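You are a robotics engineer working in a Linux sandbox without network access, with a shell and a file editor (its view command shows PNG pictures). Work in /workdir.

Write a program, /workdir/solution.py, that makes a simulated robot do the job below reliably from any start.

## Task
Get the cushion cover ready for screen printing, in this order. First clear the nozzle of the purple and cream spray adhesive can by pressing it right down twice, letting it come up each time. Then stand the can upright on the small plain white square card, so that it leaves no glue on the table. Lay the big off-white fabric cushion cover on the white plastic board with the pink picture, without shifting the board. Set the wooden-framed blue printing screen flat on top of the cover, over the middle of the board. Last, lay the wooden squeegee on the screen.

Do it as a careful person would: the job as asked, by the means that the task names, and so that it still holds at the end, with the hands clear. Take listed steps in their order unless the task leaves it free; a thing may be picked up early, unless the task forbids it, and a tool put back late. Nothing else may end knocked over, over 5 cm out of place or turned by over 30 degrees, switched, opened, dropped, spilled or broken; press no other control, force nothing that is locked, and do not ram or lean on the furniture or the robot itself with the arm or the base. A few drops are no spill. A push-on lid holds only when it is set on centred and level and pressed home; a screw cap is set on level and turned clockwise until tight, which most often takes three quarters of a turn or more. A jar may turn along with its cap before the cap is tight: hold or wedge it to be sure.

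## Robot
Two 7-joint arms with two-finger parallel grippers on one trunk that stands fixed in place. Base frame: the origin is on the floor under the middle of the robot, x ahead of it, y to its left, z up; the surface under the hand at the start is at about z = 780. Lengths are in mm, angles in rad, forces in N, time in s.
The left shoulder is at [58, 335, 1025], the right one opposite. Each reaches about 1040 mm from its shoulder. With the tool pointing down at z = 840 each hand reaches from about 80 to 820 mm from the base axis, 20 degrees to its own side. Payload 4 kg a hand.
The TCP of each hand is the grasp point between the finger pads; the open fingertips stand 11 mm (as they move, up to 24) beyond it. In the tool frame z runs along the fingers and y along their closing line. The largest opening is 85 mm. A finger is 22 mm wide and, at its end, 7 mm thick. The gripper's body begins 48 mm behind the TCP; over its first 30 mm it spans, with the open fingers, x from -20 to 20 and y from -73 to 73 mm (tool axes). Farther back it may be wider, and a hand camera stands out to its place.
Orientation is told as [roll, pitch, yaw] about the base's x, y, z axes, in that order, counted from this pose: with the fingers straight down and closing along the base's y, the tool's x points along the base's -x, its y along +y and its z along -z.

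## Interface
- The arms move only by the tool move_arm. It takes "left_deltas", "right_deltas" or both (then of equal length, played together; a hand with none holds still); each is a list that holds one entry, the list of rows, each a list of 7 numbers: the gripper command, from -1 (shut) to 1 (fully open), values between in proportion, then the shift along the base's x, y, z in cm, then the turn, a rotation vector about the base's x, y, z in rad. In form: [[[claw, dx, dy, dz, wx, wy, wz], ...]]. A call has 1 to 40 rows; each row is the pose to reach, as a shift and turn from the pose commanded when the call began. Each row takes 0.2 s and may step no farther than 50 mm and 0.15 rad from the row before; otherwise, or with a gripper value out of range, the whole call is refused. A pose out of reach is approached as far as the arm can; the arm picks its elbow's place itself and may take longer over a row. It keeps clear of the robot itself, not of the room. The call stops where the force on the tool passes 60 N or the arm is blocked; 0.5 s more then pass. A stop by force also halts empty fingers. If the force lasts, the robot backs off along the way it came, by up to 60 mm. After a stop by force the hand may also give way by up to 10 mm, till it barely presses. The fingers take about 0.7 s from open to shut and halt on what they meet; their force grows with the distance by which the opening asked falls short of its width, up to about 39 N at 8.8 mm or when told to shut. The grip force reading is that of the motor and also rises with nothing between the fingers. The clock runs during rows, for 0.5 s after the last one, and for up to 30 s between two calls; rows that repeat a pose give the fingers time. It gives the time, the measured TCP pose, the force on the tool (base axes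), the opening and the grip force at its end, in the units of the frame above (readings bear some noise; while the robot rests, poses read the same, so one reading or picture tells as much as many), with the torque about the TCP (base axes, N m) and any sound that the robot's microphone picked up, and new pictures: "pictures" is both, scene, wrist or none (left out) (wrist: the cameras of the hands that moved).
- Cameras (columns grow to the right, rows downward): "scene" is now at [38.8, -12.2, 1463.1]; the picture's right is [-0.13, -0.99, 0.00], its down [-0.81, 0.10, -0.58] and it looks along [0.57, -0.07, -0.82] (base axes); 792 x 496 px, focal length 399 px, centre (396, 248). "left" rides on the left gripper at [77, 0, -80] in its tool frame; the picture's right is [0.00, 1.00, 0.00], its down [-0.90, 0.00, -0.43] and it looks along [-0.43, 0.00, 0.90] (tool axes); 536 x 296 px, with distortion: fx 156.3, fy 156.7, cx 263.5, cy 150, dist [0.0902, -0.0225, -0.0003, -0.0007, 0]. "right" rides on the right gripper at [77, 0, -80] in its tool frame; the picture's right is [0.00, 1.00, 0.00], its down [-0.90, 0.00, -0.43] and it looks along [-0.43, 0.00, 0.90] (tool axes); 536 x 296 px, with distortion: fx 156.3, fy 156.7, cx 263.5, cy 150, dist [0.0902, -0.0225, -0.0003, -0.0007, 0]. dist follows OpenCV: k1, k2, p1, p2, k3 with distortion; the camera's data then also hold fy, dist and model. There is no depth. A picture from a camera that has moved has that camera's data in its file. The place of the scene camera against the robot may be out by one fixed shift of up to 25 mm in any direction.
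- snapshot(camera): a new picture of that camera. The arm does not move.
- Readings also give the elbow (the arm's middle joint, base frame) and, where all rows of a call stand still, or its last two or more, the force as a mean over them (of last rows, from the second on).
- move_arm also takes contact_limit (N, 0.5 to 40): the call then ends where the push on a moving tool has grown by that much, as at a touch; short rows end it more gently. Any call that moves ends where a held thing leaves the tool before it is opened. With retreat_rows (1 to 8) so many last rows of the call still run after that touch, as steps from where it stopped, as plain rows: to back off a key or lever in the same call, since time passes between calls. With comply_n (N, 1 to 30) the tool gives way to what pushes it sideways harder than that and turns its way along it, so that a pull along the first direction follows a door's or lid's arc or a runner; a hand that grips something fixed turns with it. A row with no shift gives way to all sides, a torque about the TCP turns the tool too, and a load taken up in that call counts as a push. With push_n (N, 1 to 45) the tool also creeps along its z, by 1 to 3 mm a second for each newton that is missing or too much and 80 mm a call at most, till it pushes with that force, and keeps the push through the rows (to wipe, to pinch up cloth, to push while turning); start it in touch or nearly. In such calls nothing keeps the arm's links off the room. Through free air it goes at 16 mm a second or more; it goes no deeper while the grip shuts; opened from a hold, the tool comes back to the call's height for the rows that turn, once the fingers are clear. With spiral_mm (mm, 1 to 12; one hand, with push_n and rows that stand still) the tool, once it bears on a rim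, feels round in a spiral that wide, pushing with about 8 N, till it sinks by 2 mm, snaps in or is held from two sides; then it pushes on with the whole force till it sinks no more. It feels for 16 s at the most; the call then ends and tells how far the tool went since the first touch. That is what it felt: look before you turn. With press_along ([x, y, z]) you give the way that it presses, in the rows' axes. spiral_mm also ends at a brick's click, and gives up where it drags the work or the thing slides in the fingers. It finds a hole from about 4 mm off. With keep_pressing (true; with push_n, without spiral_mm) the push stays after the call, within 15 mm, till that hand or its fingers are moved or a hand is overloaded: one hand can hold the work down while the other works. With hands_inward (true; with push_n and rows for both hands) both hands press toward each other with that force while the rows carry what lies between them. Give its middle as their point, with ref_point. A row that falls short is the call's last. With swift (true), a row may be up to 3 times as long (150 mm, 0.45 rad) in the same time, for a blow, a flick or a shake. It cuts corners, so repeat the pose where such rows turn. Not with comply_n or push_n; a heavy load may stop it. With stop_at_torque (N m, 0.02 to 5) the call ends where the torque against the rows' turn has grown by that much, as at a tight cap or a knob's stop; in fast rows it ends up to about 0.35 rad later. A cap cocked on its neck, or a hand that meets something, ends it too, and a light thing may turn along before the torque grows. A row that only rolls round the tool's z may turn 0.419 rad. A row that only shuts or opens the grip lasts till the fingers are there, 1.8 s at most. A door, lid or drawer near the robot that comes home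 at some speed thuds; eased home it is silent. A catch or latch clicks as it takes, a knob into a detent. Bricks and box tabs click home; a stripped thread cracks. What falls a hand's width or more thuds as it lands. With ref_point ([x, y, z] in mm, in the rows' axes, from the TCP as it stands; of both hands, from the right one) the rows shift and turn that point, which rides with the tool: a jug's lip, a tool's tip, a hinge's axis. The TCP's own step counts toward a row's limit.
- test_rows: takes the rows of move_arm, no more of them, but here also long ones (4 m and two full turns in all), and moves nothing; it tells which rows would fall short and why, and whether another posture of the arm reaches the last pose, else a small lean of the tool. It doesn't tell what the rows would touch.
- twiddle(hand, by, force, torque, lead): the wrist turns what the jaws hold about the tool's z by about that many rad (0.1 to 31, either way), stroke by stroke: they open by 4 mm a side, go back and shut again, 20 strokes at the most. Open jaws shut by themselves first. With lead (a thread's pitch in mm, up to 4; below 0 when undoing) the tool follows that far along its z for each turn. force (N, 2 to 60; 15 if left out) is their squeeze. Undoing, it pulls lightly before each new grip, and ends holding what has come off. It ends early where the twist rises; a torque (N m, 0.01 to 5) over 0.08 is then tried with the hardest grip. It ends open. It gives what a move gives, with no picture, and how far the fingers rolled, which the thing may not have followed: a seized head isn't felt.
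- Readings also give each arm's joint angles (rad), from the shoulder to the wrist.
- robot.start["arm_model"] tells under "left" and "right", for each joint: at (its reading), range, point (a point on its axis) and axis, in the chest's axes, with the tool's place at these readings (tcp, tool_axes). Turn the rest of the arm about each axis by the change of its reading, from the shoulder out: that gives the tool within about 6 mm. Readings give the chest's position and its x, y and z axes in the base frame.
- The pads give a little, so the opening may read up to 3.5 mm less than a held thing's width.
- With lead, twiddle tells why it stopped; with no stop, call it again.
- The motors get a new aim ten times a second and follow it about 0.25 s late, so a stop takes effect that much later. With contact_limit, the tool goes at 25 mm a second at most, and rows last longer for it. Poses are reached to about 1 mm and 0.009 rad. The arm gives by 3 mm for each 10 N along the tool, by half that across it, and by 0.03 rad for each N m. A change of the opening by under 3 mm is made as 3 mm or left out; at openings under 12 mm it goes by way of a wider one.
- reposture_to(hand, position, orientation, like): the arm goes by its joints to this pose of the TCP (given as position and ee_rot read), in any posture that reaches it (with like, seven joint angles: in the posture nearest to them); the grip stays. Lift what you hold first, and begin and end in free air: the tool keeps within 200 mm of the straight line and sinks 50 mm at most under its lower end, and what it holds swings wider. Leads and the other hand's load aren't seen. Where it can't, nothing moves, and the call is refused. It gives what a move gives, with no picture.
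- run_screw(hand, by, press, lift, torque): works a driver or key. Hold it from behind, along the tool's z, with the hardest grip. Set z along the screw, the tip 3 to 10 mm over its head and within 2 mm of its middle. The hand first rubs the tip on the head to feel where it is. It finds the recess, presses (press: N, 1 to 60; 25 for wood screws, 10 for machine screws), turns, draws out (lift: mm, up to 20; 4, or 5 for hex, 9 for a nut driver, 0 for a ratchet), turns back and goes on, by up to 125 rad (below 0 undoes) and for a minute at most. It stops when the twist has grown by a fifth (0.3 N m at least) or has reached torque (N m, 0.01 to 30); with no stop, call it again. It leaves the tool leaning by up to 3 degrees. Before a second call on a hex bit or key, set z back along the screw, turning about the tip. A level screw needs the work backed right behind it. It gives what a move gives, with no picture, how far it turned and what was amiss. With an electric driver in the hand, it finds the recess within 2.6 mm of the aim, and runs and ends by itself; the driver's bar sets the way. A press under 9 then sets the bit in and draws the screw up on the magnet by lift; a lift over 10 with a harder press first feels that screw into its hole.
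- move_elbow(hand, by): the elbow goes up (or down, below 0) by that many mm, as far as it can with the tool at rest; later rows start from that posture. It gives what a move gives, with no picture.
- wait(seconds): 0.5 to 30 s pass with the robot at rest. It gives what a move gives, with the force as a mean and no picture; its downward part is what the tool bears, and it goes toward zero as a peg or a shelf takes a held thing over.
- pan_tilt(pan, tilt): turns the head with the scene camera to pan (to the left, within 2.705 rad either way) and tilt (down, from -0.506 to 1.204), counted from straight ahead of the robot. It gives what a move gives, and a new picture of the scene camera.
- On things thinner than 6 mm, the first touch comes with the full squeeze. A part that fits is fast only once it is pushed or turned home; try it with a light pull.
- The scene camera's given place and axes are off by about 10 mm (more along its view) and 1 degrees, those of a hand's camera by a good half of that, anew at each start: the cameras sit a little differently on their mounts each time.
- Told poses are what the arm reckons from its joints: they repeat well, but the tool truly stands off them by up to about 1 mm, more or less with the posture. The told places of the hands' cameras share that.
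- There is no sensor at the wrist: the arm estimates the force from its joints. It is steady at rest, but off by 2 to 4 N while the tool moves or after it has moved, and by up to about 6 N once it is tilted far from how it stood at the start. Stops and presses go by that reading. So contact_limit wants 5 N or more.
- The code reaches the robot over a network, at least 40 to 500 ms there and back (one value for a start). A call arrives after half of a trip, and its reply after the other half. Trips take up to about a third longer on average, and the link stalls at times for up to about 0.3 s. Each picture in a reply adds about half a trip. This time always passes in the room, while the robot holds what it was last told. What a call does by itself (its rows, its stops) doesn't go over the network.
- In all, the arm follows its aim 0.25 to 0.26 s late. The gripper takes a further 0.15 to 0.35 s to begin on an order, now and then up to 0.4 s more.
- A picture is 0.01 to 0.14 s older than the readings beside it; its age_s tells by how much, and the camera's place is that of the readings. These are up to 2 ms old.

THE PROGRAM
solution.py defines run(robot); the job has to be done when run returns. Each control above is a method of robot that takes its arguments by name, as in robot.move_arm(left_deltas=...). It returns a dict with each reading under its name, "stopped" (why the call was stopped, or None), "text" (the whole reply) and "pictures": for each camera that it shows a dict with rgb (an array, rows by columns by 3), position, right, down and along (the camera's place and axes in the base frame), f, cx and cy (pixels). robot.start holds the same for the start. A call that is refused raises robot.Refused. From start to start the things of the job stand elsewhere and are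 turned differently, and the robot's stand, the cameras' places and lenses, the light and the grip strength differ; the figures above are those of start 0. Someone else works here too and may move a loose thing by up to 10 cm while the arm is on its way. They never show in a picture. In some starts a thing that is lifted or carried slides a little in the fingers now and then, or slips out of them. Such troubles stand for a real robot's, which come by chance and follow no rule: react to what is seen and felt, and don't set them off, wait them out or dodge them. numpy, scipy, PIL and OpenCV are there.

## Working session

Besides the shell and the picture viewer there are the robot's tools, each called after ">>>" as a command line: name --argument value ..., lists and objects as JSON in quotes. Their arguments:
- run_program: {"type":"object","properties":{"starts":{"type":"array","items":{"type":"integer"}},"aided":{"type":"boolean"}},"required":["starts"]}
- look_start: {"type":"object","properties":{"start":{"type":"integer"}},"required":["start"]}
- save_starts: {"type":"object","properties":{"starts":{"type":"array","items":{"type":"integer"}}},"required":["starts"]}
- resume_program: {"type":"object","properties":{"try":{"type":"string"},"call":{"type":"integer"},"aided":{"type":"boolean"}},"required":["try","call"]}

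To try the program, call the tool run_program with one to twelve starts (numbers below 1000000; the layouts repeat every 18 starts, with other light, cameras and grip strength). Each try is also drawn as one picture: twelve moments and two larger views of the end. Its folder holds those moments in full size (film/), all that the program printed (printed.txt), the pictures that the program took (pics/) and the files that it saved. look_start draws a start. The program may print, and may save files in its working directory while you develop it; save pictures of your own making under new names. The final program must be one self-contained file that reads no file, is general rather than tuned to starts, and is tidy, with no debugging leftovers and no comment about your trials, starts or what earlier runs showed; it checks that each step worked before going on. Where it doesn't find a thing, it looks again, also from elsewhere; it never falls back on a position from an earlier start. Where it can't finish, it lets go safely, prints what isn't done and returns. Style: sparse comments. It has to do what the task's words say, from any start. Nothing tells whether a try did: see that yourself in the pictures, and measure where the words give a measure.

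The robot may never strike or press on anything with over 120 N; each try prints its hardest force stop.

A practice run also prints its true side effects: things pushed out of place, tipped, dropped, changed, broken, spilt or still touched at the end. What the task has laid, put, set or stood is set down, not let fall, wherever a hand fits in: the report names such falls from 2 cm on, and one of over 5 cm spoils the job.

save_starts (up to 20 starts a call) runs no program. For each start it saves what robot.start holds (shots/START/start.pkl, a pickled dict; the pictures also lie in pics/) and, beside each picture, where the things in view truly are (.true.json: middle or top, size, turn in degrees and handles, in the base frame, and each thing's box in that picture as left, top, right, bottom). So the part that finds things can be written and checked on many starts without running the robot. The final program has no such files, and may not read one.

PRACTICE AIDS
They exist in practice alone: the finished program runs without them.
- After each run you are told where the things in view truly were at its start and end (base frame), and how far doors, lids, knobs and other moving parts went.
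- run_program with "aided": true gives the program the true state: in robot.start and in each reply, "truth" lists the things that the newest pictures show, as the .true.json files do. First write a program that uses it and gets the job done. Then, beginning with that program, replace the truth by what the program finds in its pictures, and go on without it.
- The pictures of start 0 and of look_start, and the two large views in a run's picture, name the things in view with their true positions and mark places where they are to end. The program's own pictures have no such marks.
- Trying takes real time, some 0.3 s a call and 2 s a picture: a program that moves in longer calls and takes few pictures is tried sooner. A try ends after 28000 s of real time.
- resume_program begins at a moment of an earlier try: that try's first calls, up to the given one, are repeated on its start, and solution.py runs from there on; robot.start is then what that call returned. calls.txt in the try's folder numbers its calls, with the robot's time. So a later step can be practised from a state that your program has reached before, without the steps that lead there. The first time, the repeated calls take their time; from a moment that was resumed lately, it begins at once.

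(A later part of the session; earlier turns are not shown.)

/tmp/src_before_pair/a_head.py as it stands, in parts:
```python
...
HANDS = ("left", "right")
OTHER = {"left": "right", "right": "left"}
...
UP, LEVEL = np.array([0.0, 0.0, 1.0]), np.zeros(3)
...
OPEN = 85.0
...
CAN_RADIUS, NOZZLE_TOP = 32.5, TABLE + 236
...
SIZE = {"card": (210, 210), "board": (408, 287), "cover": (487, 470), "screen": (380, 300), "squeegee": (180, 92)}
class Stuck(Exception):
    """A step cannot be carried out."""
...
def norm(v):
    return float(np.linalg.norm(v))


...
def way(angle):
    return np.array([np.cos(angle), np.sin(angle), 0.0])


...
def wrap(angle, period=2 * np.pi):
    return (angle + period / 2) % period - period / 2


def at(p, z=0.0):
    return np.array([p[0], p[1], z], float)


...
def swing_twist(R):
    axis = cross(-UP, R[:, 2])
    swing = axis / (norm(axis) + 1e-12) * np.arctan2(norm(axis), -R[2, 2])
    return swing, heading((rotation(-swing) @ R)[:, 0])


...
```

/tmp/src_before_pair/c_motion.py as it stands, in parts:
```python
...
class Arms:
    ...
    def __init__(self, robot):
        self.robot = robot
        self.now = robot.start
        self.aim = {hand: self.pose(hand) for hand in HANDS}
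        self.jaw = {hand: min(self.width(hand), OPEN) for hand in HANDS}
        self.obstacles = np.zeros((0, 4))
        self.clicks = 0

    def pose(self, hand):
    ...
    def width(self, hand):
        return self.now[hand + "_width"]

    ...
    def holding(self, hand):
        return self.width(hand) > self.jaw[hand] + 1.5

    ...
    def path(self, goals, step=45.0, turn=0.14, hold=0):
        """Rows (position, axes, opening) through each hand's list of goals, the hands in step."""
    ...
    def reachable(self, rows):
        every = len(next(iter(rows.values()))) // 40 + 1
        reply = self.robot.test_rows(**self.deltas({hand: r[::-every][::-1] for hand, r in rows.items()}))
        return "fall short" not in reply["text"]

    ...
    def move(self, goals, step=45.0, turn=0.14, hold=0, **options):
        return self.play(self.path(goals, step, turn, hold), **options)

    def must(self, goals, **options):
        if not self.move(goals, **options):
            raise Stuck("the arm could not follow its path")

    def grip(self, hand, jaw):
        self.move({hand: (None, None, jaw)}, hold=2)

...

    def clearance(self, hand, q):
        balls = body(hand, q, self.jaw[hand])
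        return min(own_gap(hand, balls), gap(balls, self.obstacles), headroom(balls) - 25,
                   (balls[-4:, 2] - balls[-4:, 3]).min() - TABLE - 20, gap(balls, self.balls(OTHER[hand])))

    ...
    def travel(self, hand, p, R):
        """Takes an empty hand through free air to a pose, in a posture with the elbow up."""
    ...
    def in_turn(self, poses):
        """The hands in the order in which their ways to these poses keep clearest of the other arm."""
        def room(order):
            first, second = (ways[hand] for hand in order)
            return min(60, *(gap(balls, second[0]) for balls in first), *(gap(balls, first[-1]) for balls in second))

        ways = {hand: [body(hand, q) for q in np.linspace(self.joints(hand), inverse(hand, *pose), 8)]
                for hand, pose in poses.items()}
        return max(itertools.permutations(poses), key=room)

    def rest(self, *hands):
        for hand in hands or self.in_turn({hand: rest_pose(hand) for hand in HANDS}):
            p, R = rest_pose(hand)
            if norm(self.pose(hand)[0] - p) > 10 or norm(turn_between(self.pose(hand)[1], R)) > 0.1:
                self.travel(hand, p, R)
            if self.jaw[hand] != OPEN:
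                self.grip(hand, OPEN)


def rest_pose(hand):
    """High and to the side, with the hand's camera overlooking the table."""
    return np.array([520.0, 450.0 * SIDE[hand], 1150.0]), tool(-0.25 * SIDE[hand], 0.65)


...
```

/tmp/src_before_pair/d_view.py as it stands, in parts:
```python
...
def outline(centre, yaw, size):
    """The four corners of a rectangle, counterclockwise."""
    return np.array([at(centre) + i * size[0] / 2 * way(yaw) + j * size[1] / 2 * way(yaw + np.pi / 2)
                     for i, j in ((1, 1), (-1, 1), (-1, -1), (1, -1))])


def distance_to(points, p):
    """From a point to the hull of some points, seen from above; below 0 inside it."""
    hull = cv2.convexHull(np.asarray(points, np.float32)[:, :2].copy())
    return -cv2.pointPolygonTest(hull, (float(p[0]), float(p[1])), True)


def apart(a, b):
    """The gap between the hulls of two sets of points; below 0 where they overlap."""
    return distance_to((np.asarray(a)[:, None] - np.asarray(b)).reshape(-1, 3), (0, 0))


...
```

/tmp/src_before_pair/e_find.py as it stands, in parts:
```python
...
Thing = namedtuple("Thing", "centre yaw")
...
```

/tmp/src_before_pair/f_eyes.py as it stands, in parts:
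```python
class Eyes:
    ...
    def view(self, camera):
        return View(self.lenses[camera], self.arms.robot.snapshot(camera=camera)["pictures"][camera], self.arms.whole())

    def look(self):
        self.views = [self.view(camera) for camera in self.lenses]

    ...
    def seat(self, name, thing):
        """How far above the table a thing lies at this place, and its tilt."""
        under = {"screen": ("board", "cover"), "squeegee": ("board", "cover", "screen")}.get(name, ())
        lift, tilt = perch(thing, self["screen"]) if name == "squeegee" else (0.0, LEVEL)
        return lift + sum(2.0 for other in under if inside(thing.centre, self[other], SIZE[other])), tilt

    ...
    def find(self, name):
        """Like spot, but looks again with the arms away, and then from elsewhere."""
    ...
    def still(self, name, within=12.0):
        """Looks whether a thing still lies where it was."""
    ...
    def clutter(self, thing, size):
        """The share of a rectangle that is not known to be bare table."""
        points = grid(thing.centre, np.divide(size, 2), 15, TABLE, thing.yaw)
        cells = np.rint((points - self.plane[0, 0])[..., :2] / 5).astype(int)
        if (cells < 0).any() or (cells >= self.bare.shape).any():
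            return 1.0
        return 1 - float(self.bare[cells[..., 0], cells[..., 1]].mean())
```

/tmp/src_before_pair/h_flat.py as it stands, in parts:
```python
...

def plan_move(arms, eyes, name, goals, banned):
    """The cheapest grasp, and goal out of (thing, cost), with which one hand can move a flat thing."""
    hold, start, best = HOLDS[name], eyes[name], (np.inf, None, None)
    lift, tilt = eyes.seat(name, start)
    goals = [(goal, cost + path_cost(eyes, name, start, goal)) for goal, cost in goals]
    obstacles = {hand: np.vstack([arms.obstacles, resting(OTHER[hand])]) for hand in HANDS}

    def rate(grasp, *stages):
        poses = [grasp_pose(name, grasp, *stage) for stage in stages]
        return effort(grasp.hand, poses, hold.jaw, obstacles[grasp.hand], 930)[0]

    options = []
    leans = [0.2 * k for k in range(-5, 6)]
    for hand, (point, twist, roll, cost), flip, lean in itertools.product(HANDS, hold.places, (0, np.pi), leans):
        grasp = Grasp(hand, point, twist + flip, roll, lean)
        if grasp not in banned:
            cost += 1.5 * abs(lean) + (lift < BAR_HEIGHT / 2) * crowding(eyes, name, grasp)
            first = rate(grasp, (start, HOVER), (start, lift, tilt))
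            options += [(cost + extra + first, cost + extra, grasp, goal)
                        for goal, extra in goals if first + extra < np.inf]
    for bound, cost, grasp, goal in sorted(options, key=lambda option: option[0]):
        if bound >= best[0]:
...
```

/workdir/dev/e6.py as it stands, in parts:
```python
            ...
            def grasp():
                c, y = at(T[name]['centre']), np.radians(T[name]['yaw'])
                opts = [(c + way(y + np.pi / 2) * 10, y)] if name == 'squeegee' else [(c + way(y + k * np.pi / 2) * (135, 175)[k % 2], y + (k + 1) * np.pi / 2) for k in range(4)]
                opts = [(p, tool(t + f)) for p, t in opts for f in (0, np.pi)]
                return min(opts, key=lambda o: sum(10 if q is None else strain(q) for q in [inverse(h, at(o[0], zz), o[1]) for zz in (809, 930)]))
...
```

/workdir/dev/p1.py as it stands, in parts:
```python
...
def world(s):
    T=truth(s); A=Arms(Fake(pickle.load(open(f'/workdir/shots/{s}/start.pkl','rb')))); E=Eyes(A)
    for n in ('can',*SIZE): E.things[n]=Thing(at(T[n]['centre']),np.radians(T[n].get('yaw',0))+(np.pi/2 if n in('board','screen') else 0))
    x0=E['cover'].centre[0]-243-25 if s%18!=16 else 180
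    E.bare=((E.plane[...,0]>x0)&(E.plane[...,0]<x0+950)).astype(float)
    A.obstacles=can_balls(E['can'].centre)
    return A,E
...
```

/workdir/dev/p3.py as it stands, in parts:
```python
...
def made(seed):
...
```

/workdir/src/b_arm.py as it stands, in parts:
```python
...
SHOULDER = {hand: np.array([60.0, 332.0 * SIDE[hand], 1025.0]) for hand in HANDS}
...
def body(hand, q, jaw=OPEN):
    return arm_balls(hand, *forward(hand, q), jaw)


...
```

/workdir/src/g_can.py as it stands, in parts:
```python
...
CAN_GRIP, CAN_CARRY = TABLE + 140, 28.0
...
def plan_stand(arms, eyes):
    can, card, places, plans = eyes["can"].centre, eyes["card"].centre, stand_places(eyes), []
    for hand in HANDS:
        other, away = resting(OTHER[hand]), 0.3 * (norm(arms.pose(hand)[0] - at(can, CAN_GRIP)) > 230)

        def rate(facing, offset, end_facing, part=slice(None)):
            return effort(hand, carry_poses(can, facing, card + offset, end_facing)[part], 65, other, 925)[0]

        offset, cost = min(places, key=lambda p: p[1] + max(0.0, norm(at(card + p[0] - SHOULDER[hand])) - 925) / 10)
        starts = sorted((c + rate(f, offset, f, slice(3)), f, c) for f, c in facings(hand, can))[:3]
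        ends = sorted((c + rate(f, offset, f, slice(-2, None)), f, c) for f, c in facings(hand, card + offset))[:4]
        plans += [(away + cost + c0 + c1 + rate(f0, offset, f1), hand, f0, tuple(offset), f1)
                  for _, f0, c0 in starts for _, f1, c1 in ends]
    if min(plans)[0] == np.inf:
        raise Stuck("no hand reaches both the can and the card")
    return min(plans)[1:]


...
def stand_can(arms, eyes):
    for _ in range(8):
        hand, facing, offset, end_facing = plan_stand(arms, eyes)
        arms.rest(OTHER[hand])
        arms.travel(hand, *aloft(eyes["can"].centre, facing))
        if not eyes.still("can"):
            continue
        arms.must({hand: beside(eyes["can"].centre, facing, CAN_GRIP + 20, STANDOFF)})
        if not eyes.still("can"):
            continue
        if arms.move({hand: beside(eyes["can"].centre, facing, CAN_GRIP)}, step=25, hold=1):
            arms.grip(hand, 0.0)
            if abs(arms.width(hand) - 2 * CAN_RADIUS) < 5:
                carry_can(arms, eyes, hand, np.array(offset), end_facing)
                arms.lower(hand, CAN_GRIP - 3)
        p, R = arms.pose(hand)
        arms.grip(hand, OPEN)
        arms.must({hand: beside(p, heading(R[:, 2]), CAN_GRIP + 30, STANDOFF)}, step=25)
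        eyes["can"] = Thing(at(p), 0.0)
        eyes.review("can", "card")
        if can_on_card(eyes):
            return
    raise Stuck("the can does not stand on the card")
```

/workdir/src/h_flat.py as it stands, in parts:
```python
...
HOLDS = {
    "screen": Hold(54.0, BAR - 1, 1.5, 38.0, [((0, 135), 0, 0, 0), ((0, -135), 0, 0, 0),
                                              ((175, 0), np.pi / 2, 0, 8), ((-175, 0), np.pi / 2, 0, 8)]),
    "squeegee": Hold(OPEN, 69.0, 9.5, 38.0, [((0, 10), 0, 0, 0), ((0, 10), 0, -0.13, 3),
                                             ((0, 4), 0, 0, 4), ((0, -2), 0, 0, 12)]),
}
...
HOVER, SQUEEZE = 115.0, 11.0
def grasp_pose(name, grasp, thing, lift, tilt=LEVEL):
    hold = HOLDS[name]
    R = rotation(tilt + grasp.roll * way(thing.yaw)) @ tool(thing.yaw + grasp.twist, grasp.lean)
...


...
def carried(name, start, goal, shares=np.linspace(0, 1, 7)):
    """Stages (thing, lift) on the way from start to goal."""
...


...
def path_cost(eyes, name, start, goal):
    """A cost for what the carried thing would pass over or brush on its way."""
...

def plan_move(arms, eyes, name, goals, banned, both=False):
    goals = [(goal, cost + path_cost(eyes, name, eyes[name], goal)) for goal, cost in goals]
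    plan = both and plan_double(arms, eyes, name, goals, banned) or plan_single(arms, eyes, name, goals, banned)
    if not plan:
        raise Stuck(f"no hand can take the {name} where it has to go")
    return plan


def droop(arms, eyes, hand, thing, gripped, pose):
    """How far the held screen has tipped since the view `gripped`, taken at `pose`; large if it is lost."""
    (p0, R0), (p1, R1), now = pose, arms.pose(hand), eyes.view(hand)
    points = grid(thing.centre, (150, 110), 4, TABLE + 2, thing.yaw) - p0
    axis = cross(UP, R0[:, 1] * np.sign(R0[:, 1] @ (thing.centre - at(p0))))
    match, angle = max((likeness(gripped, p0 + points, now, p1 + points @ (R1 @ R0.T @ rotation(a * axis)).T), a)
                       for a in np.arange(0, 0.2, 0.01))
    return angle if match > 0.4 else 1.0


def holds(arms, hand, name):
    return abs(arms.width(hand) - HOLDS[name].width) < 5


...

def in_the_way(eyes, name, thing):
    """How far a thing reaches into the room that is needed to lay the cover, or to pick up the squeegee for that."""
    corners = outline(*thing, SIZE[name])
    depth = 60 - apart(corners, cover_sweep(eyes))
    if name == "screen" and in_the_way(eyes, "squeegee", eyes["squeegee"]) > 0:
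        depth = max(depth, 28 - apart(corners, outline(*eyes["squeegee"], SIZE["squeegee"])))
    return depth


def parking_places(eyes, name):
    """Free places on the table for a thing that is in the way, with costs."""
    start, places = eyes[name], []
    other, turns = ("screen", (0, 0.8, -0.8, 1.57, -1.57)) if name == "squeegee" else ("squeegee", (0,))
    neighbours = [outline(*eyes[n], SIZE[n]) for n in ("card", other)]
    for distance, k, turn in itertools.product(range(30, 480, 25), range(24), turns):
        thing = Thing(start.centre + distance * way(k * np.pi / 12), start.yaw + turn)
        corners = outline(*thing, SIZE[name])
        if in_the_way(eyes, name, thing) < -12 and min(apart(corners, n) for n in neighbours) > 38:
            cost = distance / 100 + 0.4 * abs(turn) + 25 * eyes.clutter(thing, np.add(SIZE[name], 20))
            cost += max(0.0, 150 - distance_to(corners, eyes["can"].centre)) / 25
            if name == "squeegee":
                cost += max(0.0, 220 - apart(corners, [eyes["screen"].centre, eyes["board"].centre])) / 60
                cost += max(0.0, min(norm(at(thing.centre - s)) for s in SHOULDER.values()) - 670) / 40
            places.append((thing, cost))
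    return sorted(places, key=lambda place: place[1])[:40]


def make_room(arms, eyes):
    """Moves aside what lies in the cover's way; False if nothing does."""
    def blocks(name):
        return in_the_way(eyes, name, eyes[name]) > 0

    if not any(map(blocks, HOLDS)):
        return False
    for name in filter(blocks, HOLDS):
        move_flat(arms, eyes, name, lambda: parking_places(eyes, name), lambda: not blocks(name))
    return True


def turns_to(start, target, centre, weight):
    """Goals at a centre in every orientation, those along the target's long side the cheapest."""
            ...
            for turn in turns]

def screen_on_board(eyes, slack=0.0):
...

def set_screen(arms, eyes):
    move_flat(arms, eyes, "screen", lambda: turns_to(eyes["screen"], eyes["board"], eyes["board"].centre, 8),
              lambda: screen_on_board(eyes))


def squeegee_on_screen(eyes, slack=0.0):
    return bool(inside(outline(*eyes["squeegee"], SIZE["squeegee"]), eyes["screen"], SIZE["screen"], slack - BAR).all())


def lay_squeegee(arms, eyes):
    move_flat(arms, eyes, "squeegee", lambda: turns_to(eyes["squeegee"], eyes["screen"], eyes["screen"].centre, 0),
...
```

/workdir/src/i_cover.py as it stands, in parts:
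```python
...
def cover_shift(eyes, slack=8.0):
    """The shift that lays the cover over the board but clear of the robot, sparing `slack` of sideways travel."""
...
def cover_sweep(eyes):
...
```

```bash
cd /workdir && python - <<'EOF'
def sub(p, *pairs):
    p='src/'+p; s=open(p).read()
    for a,b in pairs:
        assert s.count(a)==1,(p,a,s.count(a))
        s=s.replace(a,b)
    open(p,'w').write(s)
s=open('src/c_motion.py').read()
a,b=s.index('    def grip('),s.index('    def clearance(')
s=s[:a]+'''    def grip(self, jaw, *hands):
        self.move({hand: (None, None, jaw) for hand in hands}, hold=2)

    def shift(self, by, *hands):
        self.move({hand: (self.aim[hand][0] + by,) for hand in hands}, step=25)

    def lower(self, heights):
        """Lowers the hands to these heights or till they bear on something; False if that comes early."""
        def left():
            return max(self.pose(hand)[0][2] - z for hand, z in heights.items())

        for limit in (8, 12, 16):
            before = left()
            self.move({hand: (at(self.aim[hand][0], z),) for hand, z in heights.items()}, step=5, contact_limit=limit)
            if left() < 7 or before - left() < 2:
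                break
        return left() < 7

'''+s[b:]
open('src/c_motion.py','w').write(s)
sub('c_motion.py',
('        self.clicks = 0\n','        self.clicks = self.sags = 0\n'),
('''        ways = {hand: [body(hand, q) for q in np.linspace(self.joints''','''        if len(poses) == 1:
            return list(poses)
        ways = {hand: [body(hand, q) for q in np.linspace(self.joints'''),
('for hand in hands or self.in_turn({hand: rest_pose(hand) for hand in HANDS}):','for hand in self.in_turn({hand: rest_pose(hand) for hand in hands or HANDS}):'),
('self.grip(hand, OPEN)','self.grip(OPEN, hand)'))
sub('g_can.py',
('arms.grip(hand, 0.0)','arms.grip(0.0, hand)'),('arms.grip(hand, OPEN)','arms.grip(OPEN, hand)'),
('arms.lower(hand, CAN_GRIP - 3)','arms.lower({hand: CAN_GRIP - 3})'))
sub('j_run.py',
('''        for hand in HANDS:
            if arms.holding(hand):
                arms.lower(hand, arms.pose(hand)[0][2] - 50)
                arms.grip(hand, min(OPEN, arms.width(hand) + 25))
            if arms.pose(hand)[0][2] < NOZZLE_TOP - 30:
                arms.shift(hand, 40 * UP - 90 * arms.pose(hand)[1][:, 2], step=25)
''','''        holding = list(filter(arms.holding, HANDS))
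        if holding:
            arms.lower({hand: arms.pose(hand)[0][2] - 50 for hand in holding})
            arms.grip(min(OPEN, max(map(arms.width, holding)) + 25), *holding)
        for hand in HANDS:
            if arms.pose(hand)[0][2] < NOZZLE_TOP - 30:
                arms.shift(40 * UP - 90 * arms.pose(hand)[1][:, 2], hand)
'''))
s=open('src/h_flat.py').read()
a,b=s.index('def plan_move('),s.index('def droop(')
s=s[:a]+'''def plan_move(arms, eyes, name, goals, banned):
    """Grasps and a goal. A screen that keeps sagging goes by both hands, if need be by way of a nearer place."""
    tries = [(plan_single, goals)]
    if name == "screen" and arms.sags >= 2:
        tries = [(plan_double, goals), (plan_single, handy_places(eyes))] + tries
    for planner, places in tries:
        places = [(goal, cost + path_cost(eyes, name, eyes[name], goal)) for goal, cost in places]
        plan = planner(arms, eyes, name, places, banned)
        if plan:
            return plan
    raise Stuck(f"no hand can take the {name} where it has to go")


'''+s[b:]
a,b=s.index('def holds('),s.index('def in_the_way(')
s=s[:a]+'''def may_drag(eyes, goal):
    """Whether the screen's way to a goal leads over nothing else, so that its far edge may slide on the table."""
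    others = [outline(*eyes[name], SIZE[name]) for name in SIZE if name != "screen"]
    return all(apart(outline(*thing, SIZE["screen"]), other) > 0
               for thing, _ in carried("screen", eyes["screen"], goal) for other in others)


def holds(arms, grasps, name):
    return all(abs(arms.width(grasp.hand) - HOLDS[name].width) < 5 for grasp in grasps)


def in_hand(arms, name, grasp):
    """Where the hand has the thing by this grasp."""
    p, R = arms.pose(grasp.hand)
    yaw = swing_twist(R)[1] - grasp.twist
    return Thing(at(p - grasp_pose(name, grasp, Thing(np.zeros(3), yaw), 0)[0]), yaw)


def grasp_paths(name, grasps, *stages):
    return {grasp.hand: [grasp_pose(name, grasp, *stage) for stage in stages] for grasp in grasps}


def grasp_heights(name, grasps, *stage):
    return {grasp.hand: grasp_pose(name, grasp, *stage)[0][2] for grasp in grasps}


def carry_flat(arms, eyes, name, grasps, goal):
    """Carries the gripped thing by stages; ends early if it slips or sags."""
    hand, start = grasps[0].hand, eyes[name]
    watched = name == "screen" and len(grasps) == 1 and not may_drag(eyes, goal)
    gripped, pose = eyes.view(hand) if watched else None, arms.pose(hand)
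    length = max(norm(goal.centre - start.centre), 250 * abs(goal.yaw - start.yaw))
    steps = np.linspace(0, 1, int(length / 20) + 2)
    for part in [steps[:1]] + np.array_split(steps[1:], int(length / 130) + 1):
        paths = grasp_paths(name, grasps, *carried(name, start, goal, part))
        if not arms.move(paths, step=8 if part[0] == 0 else 45, hold=1) or not holds(arms, grasps, name):
            return
        if watched and droop(arms, eyes, hand, start, gripped, pose) > 0.085:
            arms.sags += 1
            return


def move_flat(arms, eyes, name, goals, done):
    """Takes a flat thing to one of goals() until done() holds."""
    hold, banned = HOLDS[name], set()
    for _ in range(12):
        grasps, goal = plan_move(arms, eyes, name, goals(), banned)
        hands = {grasp.hand: grasp_pose(name, grasp, eyes[name], HOVER) for grasp in grasps}
        arms.rest(*map(OTHER.get, hands))
        for hand in arms.in_turn(hands):
            arms.travel(hand, *hands[hand])
        if not eyes.still(name):
            continue
        start, (lift, tilt) = eyes[name], eyes.seat(name, eyes[name])
        whole_way = grasp_paths(name, grasps, (start, lift, tilt), *carried(name, start, goal), (goal, 0))
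        if not arms.reachable(arms.path(whole_way)):
            banned.update(grasps)
            continue
        arms.must({g.hand: (*grasp_pose(name, g, start, lift + 35, tilt), hold.jaw) for g in grasps}, step=25, hold=1)
        if not arms.lower(grasp_heights(name, grasps, start, 0.8 * lift, tilt)):
            arms.shift(2 * UP, *hands)
        arms.grip(hold.width - SQUEEZE, *hands)
        if holds(arms, grasps, name):
            carry_flat(arms, eyes, name, grasps, goal)
        set_down = holds(arms, grasps, name)
        eyes[name] = in_hand(arms, name, grasps[0])
        if any(map(arms.holding, hands)):
            arms.lower(grasp_heights(name, grasps, eyes[name], eyes.seat(name, eyes[name])[0]))
        arms.grip(hold.jaw, *hands)
        arms.shift(HOVER * UP, *hands)
        if len(hands) > 1:
            arms.rest()
        eyes.look()
        eyes.find(name)
        if set_down and done():
            return
    raise Stuck(f"the {name} did not get to its place")


'''+s[b:]
a,b=s.index('def parking_places('),s.index('def make_room(')
s=s[:a]+'''def free_places(eyes, name, turns, suits):
    """Yields the free places on the table that suit, with costs."""
    start = eyes[name]
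    neighbours = [outline(*eyes[other], SIZE[other]) for other in ("card", *HOLDS) if other != name]
    for distance, k, turn in itertools.product(range(30, 480, 25), range(24), turns):
        thing = Thing(start.centre + distance * way(k * np.pi / 12), start.yaw + turn)
        corners = outline(*thing, SIZE[name])
        if suits(thing) and min(apart(corners, other) for other in neighbours) > 38:
            cost = distance / 100 + 0.4 * abs(turn) + 25 * eyes.clutter(thing, np.add(SIZE[name], 20))
            yield thing, cost + max(0.0, 150 - distance_to(corners, eyes["can"].centre)) / 25


def shoulder_distances(thing):
    return [norm(at(thing.centre - shoulder)) for shoulder in SHOULDER.values()]


def parking_places(eyes, name):
    """Places for a thing that is in the way, with costs."""
    turns, places = (0, 0.8, -0.8, 1.57, -1.57) if name == "squeegee" else (0,), []
    for thing, cost in free_places(eyes, name, turns, lambda thing: in_the_way(eyes, name, thing) < -12):
        if name == "squeegee":
            screen_way = [eyes["screen"].centre, eyes["board"].centre]
            cost += max(0.0, 220 - apart(outline(*thing, SIZE[name]), screen_way)) / 60
            cost += max(0.0, min(shoulder_distances(thing)) - 670) / 40
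        places.append((thing, cost))
    return sorted(places, key=lambda place: place[1])[:40]


def handy_places(eyes):
    """Places beside the cover to which the screen can be slid, the cheaper the nearer they are to both arms."""
    sweep = cover_sweep(eyes)
    places = free_places(eyes, "screen", (0, 0.5, -0.5, 1.0, -1.0),
                         lambda thing: apart(outline(*thing, SIZE["screen"]), sweep) > 15)
    places = [(thing, cost + max(shoulder_distances(thing)) / 20) for thing, cost in places if may_drag(eyes, thing)]
    yield from sorted(places, key=lambda place: place[1])[:40]


'''+s[b:]
a,b=s.index('def set_screen('),s.index('def squeegee_on_screen(')
s=s[:a]+'''def set_screen(arms, eyes):
    """Where the reach leaves the screen askew on the board, a second move turns it."""
    for _ in range(2):
        move_flat(arms, eyes, "screen", lambda: turns_to(eyes["screen"], eyes["board"], eyes["board"].centre, 8),
                  lambda: screen_on_board(eyes))
        if abs(wrap(eyes["screen"].yaw - eyes["board"].yaw, np.pi)) < 0.4:
            return


'''+s[b:]
open('src/h_flat.py','w').write(s)
EOF
awk 'length > 120 {print FILENAME":"FNR": "$0}' src/*.py; grep -n "\.grip(\|\.lower(\|\.shift(" src/*.py
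cat > dev/p5.py <<'EOF'
"""Two-hand feasibility."""
import sys
_b=sys.argv[1:]; sys.argv=['x']
exec(open('/workdir/dev/p3.py').read())
def pair_trial(A,E):
    o=[]
    h,a,off,b=plan_stand(A,E); E['can']=Thing(E['card'].centre+off,0)
    for _ in range(2):
      for n in ('screen','squeegee'):
        if in_the_way(E,n,E[n])>0:
            g,goal=plan_move(A,E,n,parking_places(E,n),set())
            if n=='screen': o.append(f'park {f(goal.centre)} {"drag" if may_drag(E,goal) else "LIFT"}')
            E[n]=goal
    E['cover']=Thing(E['cover'].centre+cover_shift(E),0); A.sags=2
    for _ in range(4):
        t=time.process_time()
        g,goal=plan_move(A,E,'screen',turns_to(E['screen'],E['board'],E["board"].centre,8),set())
        mis=np.degrees(wrap(goal.yaw-E["board"].yaw,np.pi)); drag=may_drag(E,goal); E['screen']=goal
        o.append(f'{len(g)}h {f(goal.centre) if drag else "set"} mis {mis:.0f} {time.process_time()-t:.0f}s')
        if not drag and abs(mis)<23: break
    return o+['OK' if len(g)==2 else 'FAIL']
for seed in (range(int(_b[1]),int(_b[2])) if _b[1]!='-' else map(int,_b[2:])):
    A,E=(world(seed) if _b[0]=='real' else made(seed)[:2])
    s=f(E['screen'].centre)+'%d'%np.degrees(wrap(E['screen'].yaw,np.pi))
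    try: print(seed,s,' | '.join(pair_trial(A,E)),flush=True)
    except Stuck as e: print(seed,'STUCK',e)
EOF
export OMP_NUM_THREADS=1; timeout 200 python dev/p5.py real 0 18;  timeout 360 python dev/p5.py made - 0 2 4 9 16 20 22 24 28 29 32 35
```

```text
src/c_motion.py:182:                self.grip(OPEN, hand)
src/g_can.py:144:            arms.grip(0.0, hand)
src/g_can.py:147:                arms.lower({hand: CAN_GRIP - 3})
src/g_can.py:149:        arms.grip(OPEN, hand)
src/h_flat.py:207:        if not arms.lower(grasp_heights(name, grasps, start, 0.8 * lift, tilt)):
src/h_flat.py:208:            arms.shift(2 * UP, *hands)
src/h_flat.py:209:        arms.grip(hold.width - SQUEEZE, *hands)
src/h_flat.py:215:            arms.lower(grasp_heights(name, grasps, eyes[name], eyes.seat(name, eyes[name])[0]))
src/h_flat.py:216:        arms.grip(hold.jaw, *hands)
src/h_flat.py:217:        arms.shift(HOVER * UP, *hands)
src/j_run.py:26:            arms.lower({hand: arms.pose(hand)[0][2] - 50 for hand in holding})
src/j_run.py:27:            arms.grip(min(OPEN, max(map(arms.width, holding)) + 25), *holding)
src/j_run.py:30:                arms.shift(40 * UP - 90 * arms.pose(hand)[1][:, 2], hand)
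0 (399,346)89 park (432,471) drag | 2h set mis 0 2s | OK
1 (466,659)-6 2h set mis 45 5s | 2h set mis 0 2s | OK
2 (400,500)-81 park (372,601) drag | 2h set mis 0 1s | OK
3 (374,494)-81 park (395,515) drag | 2h set mis 0 1s | OK
4 (306,647)-78 park (362,703) drag | 2h set mis -15 2s | OK
5 (400,568)67 2h set mis -30 4s | 2h set mis 0 2s | OK
6 (403,565)89 park (443,634) drag | 2h set mis -30 3s | 2h set mis 0 2s | OK
7 (378,553)-65 park (411,678) drag | 1h (359,587) mis 86 19s | 2h set mis 0 2s | OK
8 (371,547)5 2h set mis 15 1s | OK
9 (389,475)-52 park (466,609) drag | 2h set mis 0 1s | OK
10 (396,434)0 park (362,559) drag | 2h set mis 30 10s | 2h set mis 0 2s | OK
11 (400,599)-14 park (438,637) drag | 2h set mis -45 15s | 2h set mis 0 2s | OK
12 (416,413)0 park (416,618) drag | 2h set mis 15 3s | OK
13 (467,519)-82 park (467,674) drag | 2h set mis -45 4s | 2h set mis -0 1s | OK
14 (464,663)0 2h set mis 45 4s | 2h set mis 0 2s | OK
15 (346,371)-76 park (373,472) drag | 2h set mis 0 1s | OK
16 (947,-326)-1 park (939,-354) drag | 1h (899,-285) mis -5 2s | 2h set mis 0 0s | OK
17 (297,498)-86 park (337,567) drag | 2h set mis 0 3s | OK
0 (932,-571)1 1h (477,-571) mis -34 2s | 2h set mis 0 1s | OK
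2 (404,606)80 park (404,736) drag | 1h (364,666) mis 86 2s | 2h set mis -75 7s | 2h set mis 0 2s | OK
4 (891,-500)-75 1h (839,-409) mis 76 2s | 2h set mis -45 2s | 2h set mis 0 0s | OK
9 (560,654)57 park (588,701) drag | 1h (496,610) mis -84 2s | 2h set mis -30 5s | 2h set mis 0 1s | OK
16 (909,-485)-57 park (831,-505) drag | 1h (585,-439) mis -13 3s | 2h set mis 0 1s | OK
20 (994,-331)-2 park (866,-552) drag | 1h (866,-372) mis -0 2s | 2h set mis 0 0s | OK
22 (570,627)-29 park (541,635) drag | 1h (439,457) mis 0 2s | 2h set mis 0 1s | OK
24 (784,-503)23 park (757,-551) drag | 1h (377,-551) mis -6 2s | 2h set mis 0 1s | OK
28 (897,-433)-8 1h (857,-364) mis 1 2s | 2h set mis 30 1s | 2h set mis 0 1s | OK
29 (403,691)-32 park (443,760) drag | 1h (378,648) mis -10 2s | 1h (349,640) mis -10 19s | 1h (379,640) mis -10 3s | 1h (379,670) mis -10 20s | FAIL
32 (965,-304)6 park (875,-460) LIFT | 1h (875,-355) mis -4 3s | 2h set mis 0 1s | OK
35 (293,523)-16 park (438,668) drag | 1h (385,577) mis -5 4s | 2h set mis 0 2s | OK
```

```bash
cd /workdir && ls && cat mkd.sh mk.sh && wc -l src/*.py && ls dev && ls runs | tail -20
```

```text
__pycache__
dev
mk.sh
mkd.sh
mont.py
pics
runs
shots
solution.py
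src
start0
tab.py
view
#!/bin/bash
cd /workdir; cat src/[a-j]_*.py dev/dbg.py "$@" > solution.py; python -m py_compile solution.py && wc -l solution.py
#!/bin/bash
cat "$@" > /workdir/solution.py
   91 src/a_head.py
  154 src/b_arm.py
  191 src/c_motion.py
  168 src/d_view.py
  194 src/e_find.py
  134 src/f_eyes.py
  155 src/g_can.py
  311 src/h_flat.py
  209 src/i_cover.py
   54 src/j_run.py
 1661 total
cal.pkl
data.py
dbg.py
e1.py
e2.py
e3.py
e4.py
e5.py
e6.py
env.py
griptest.py
jumps.py
jumps2.py
k0.py
k1.py
kin.py
laid.py
last.py
lib0.py
lib1.py
moved.py
only_press.py
p1.py
p2.py
p3.py
p4.py
p5.py
peel.py
res_sq.py
roll.py
slip.py
sum.py
v1.py
v2.py
v3.py
v4.py
v5.py
v6.py
v7.py
v8.py
v9.py
025_start416
026_start416
026_start427
026_start428
026_start429
027_start414
027_start415
027_start416
027_start417
027_start422
027_start431
028_start414
028_start417
028_start419
028_start422
028_start423
028_start424
028_start426
028_start430
029_start417
```

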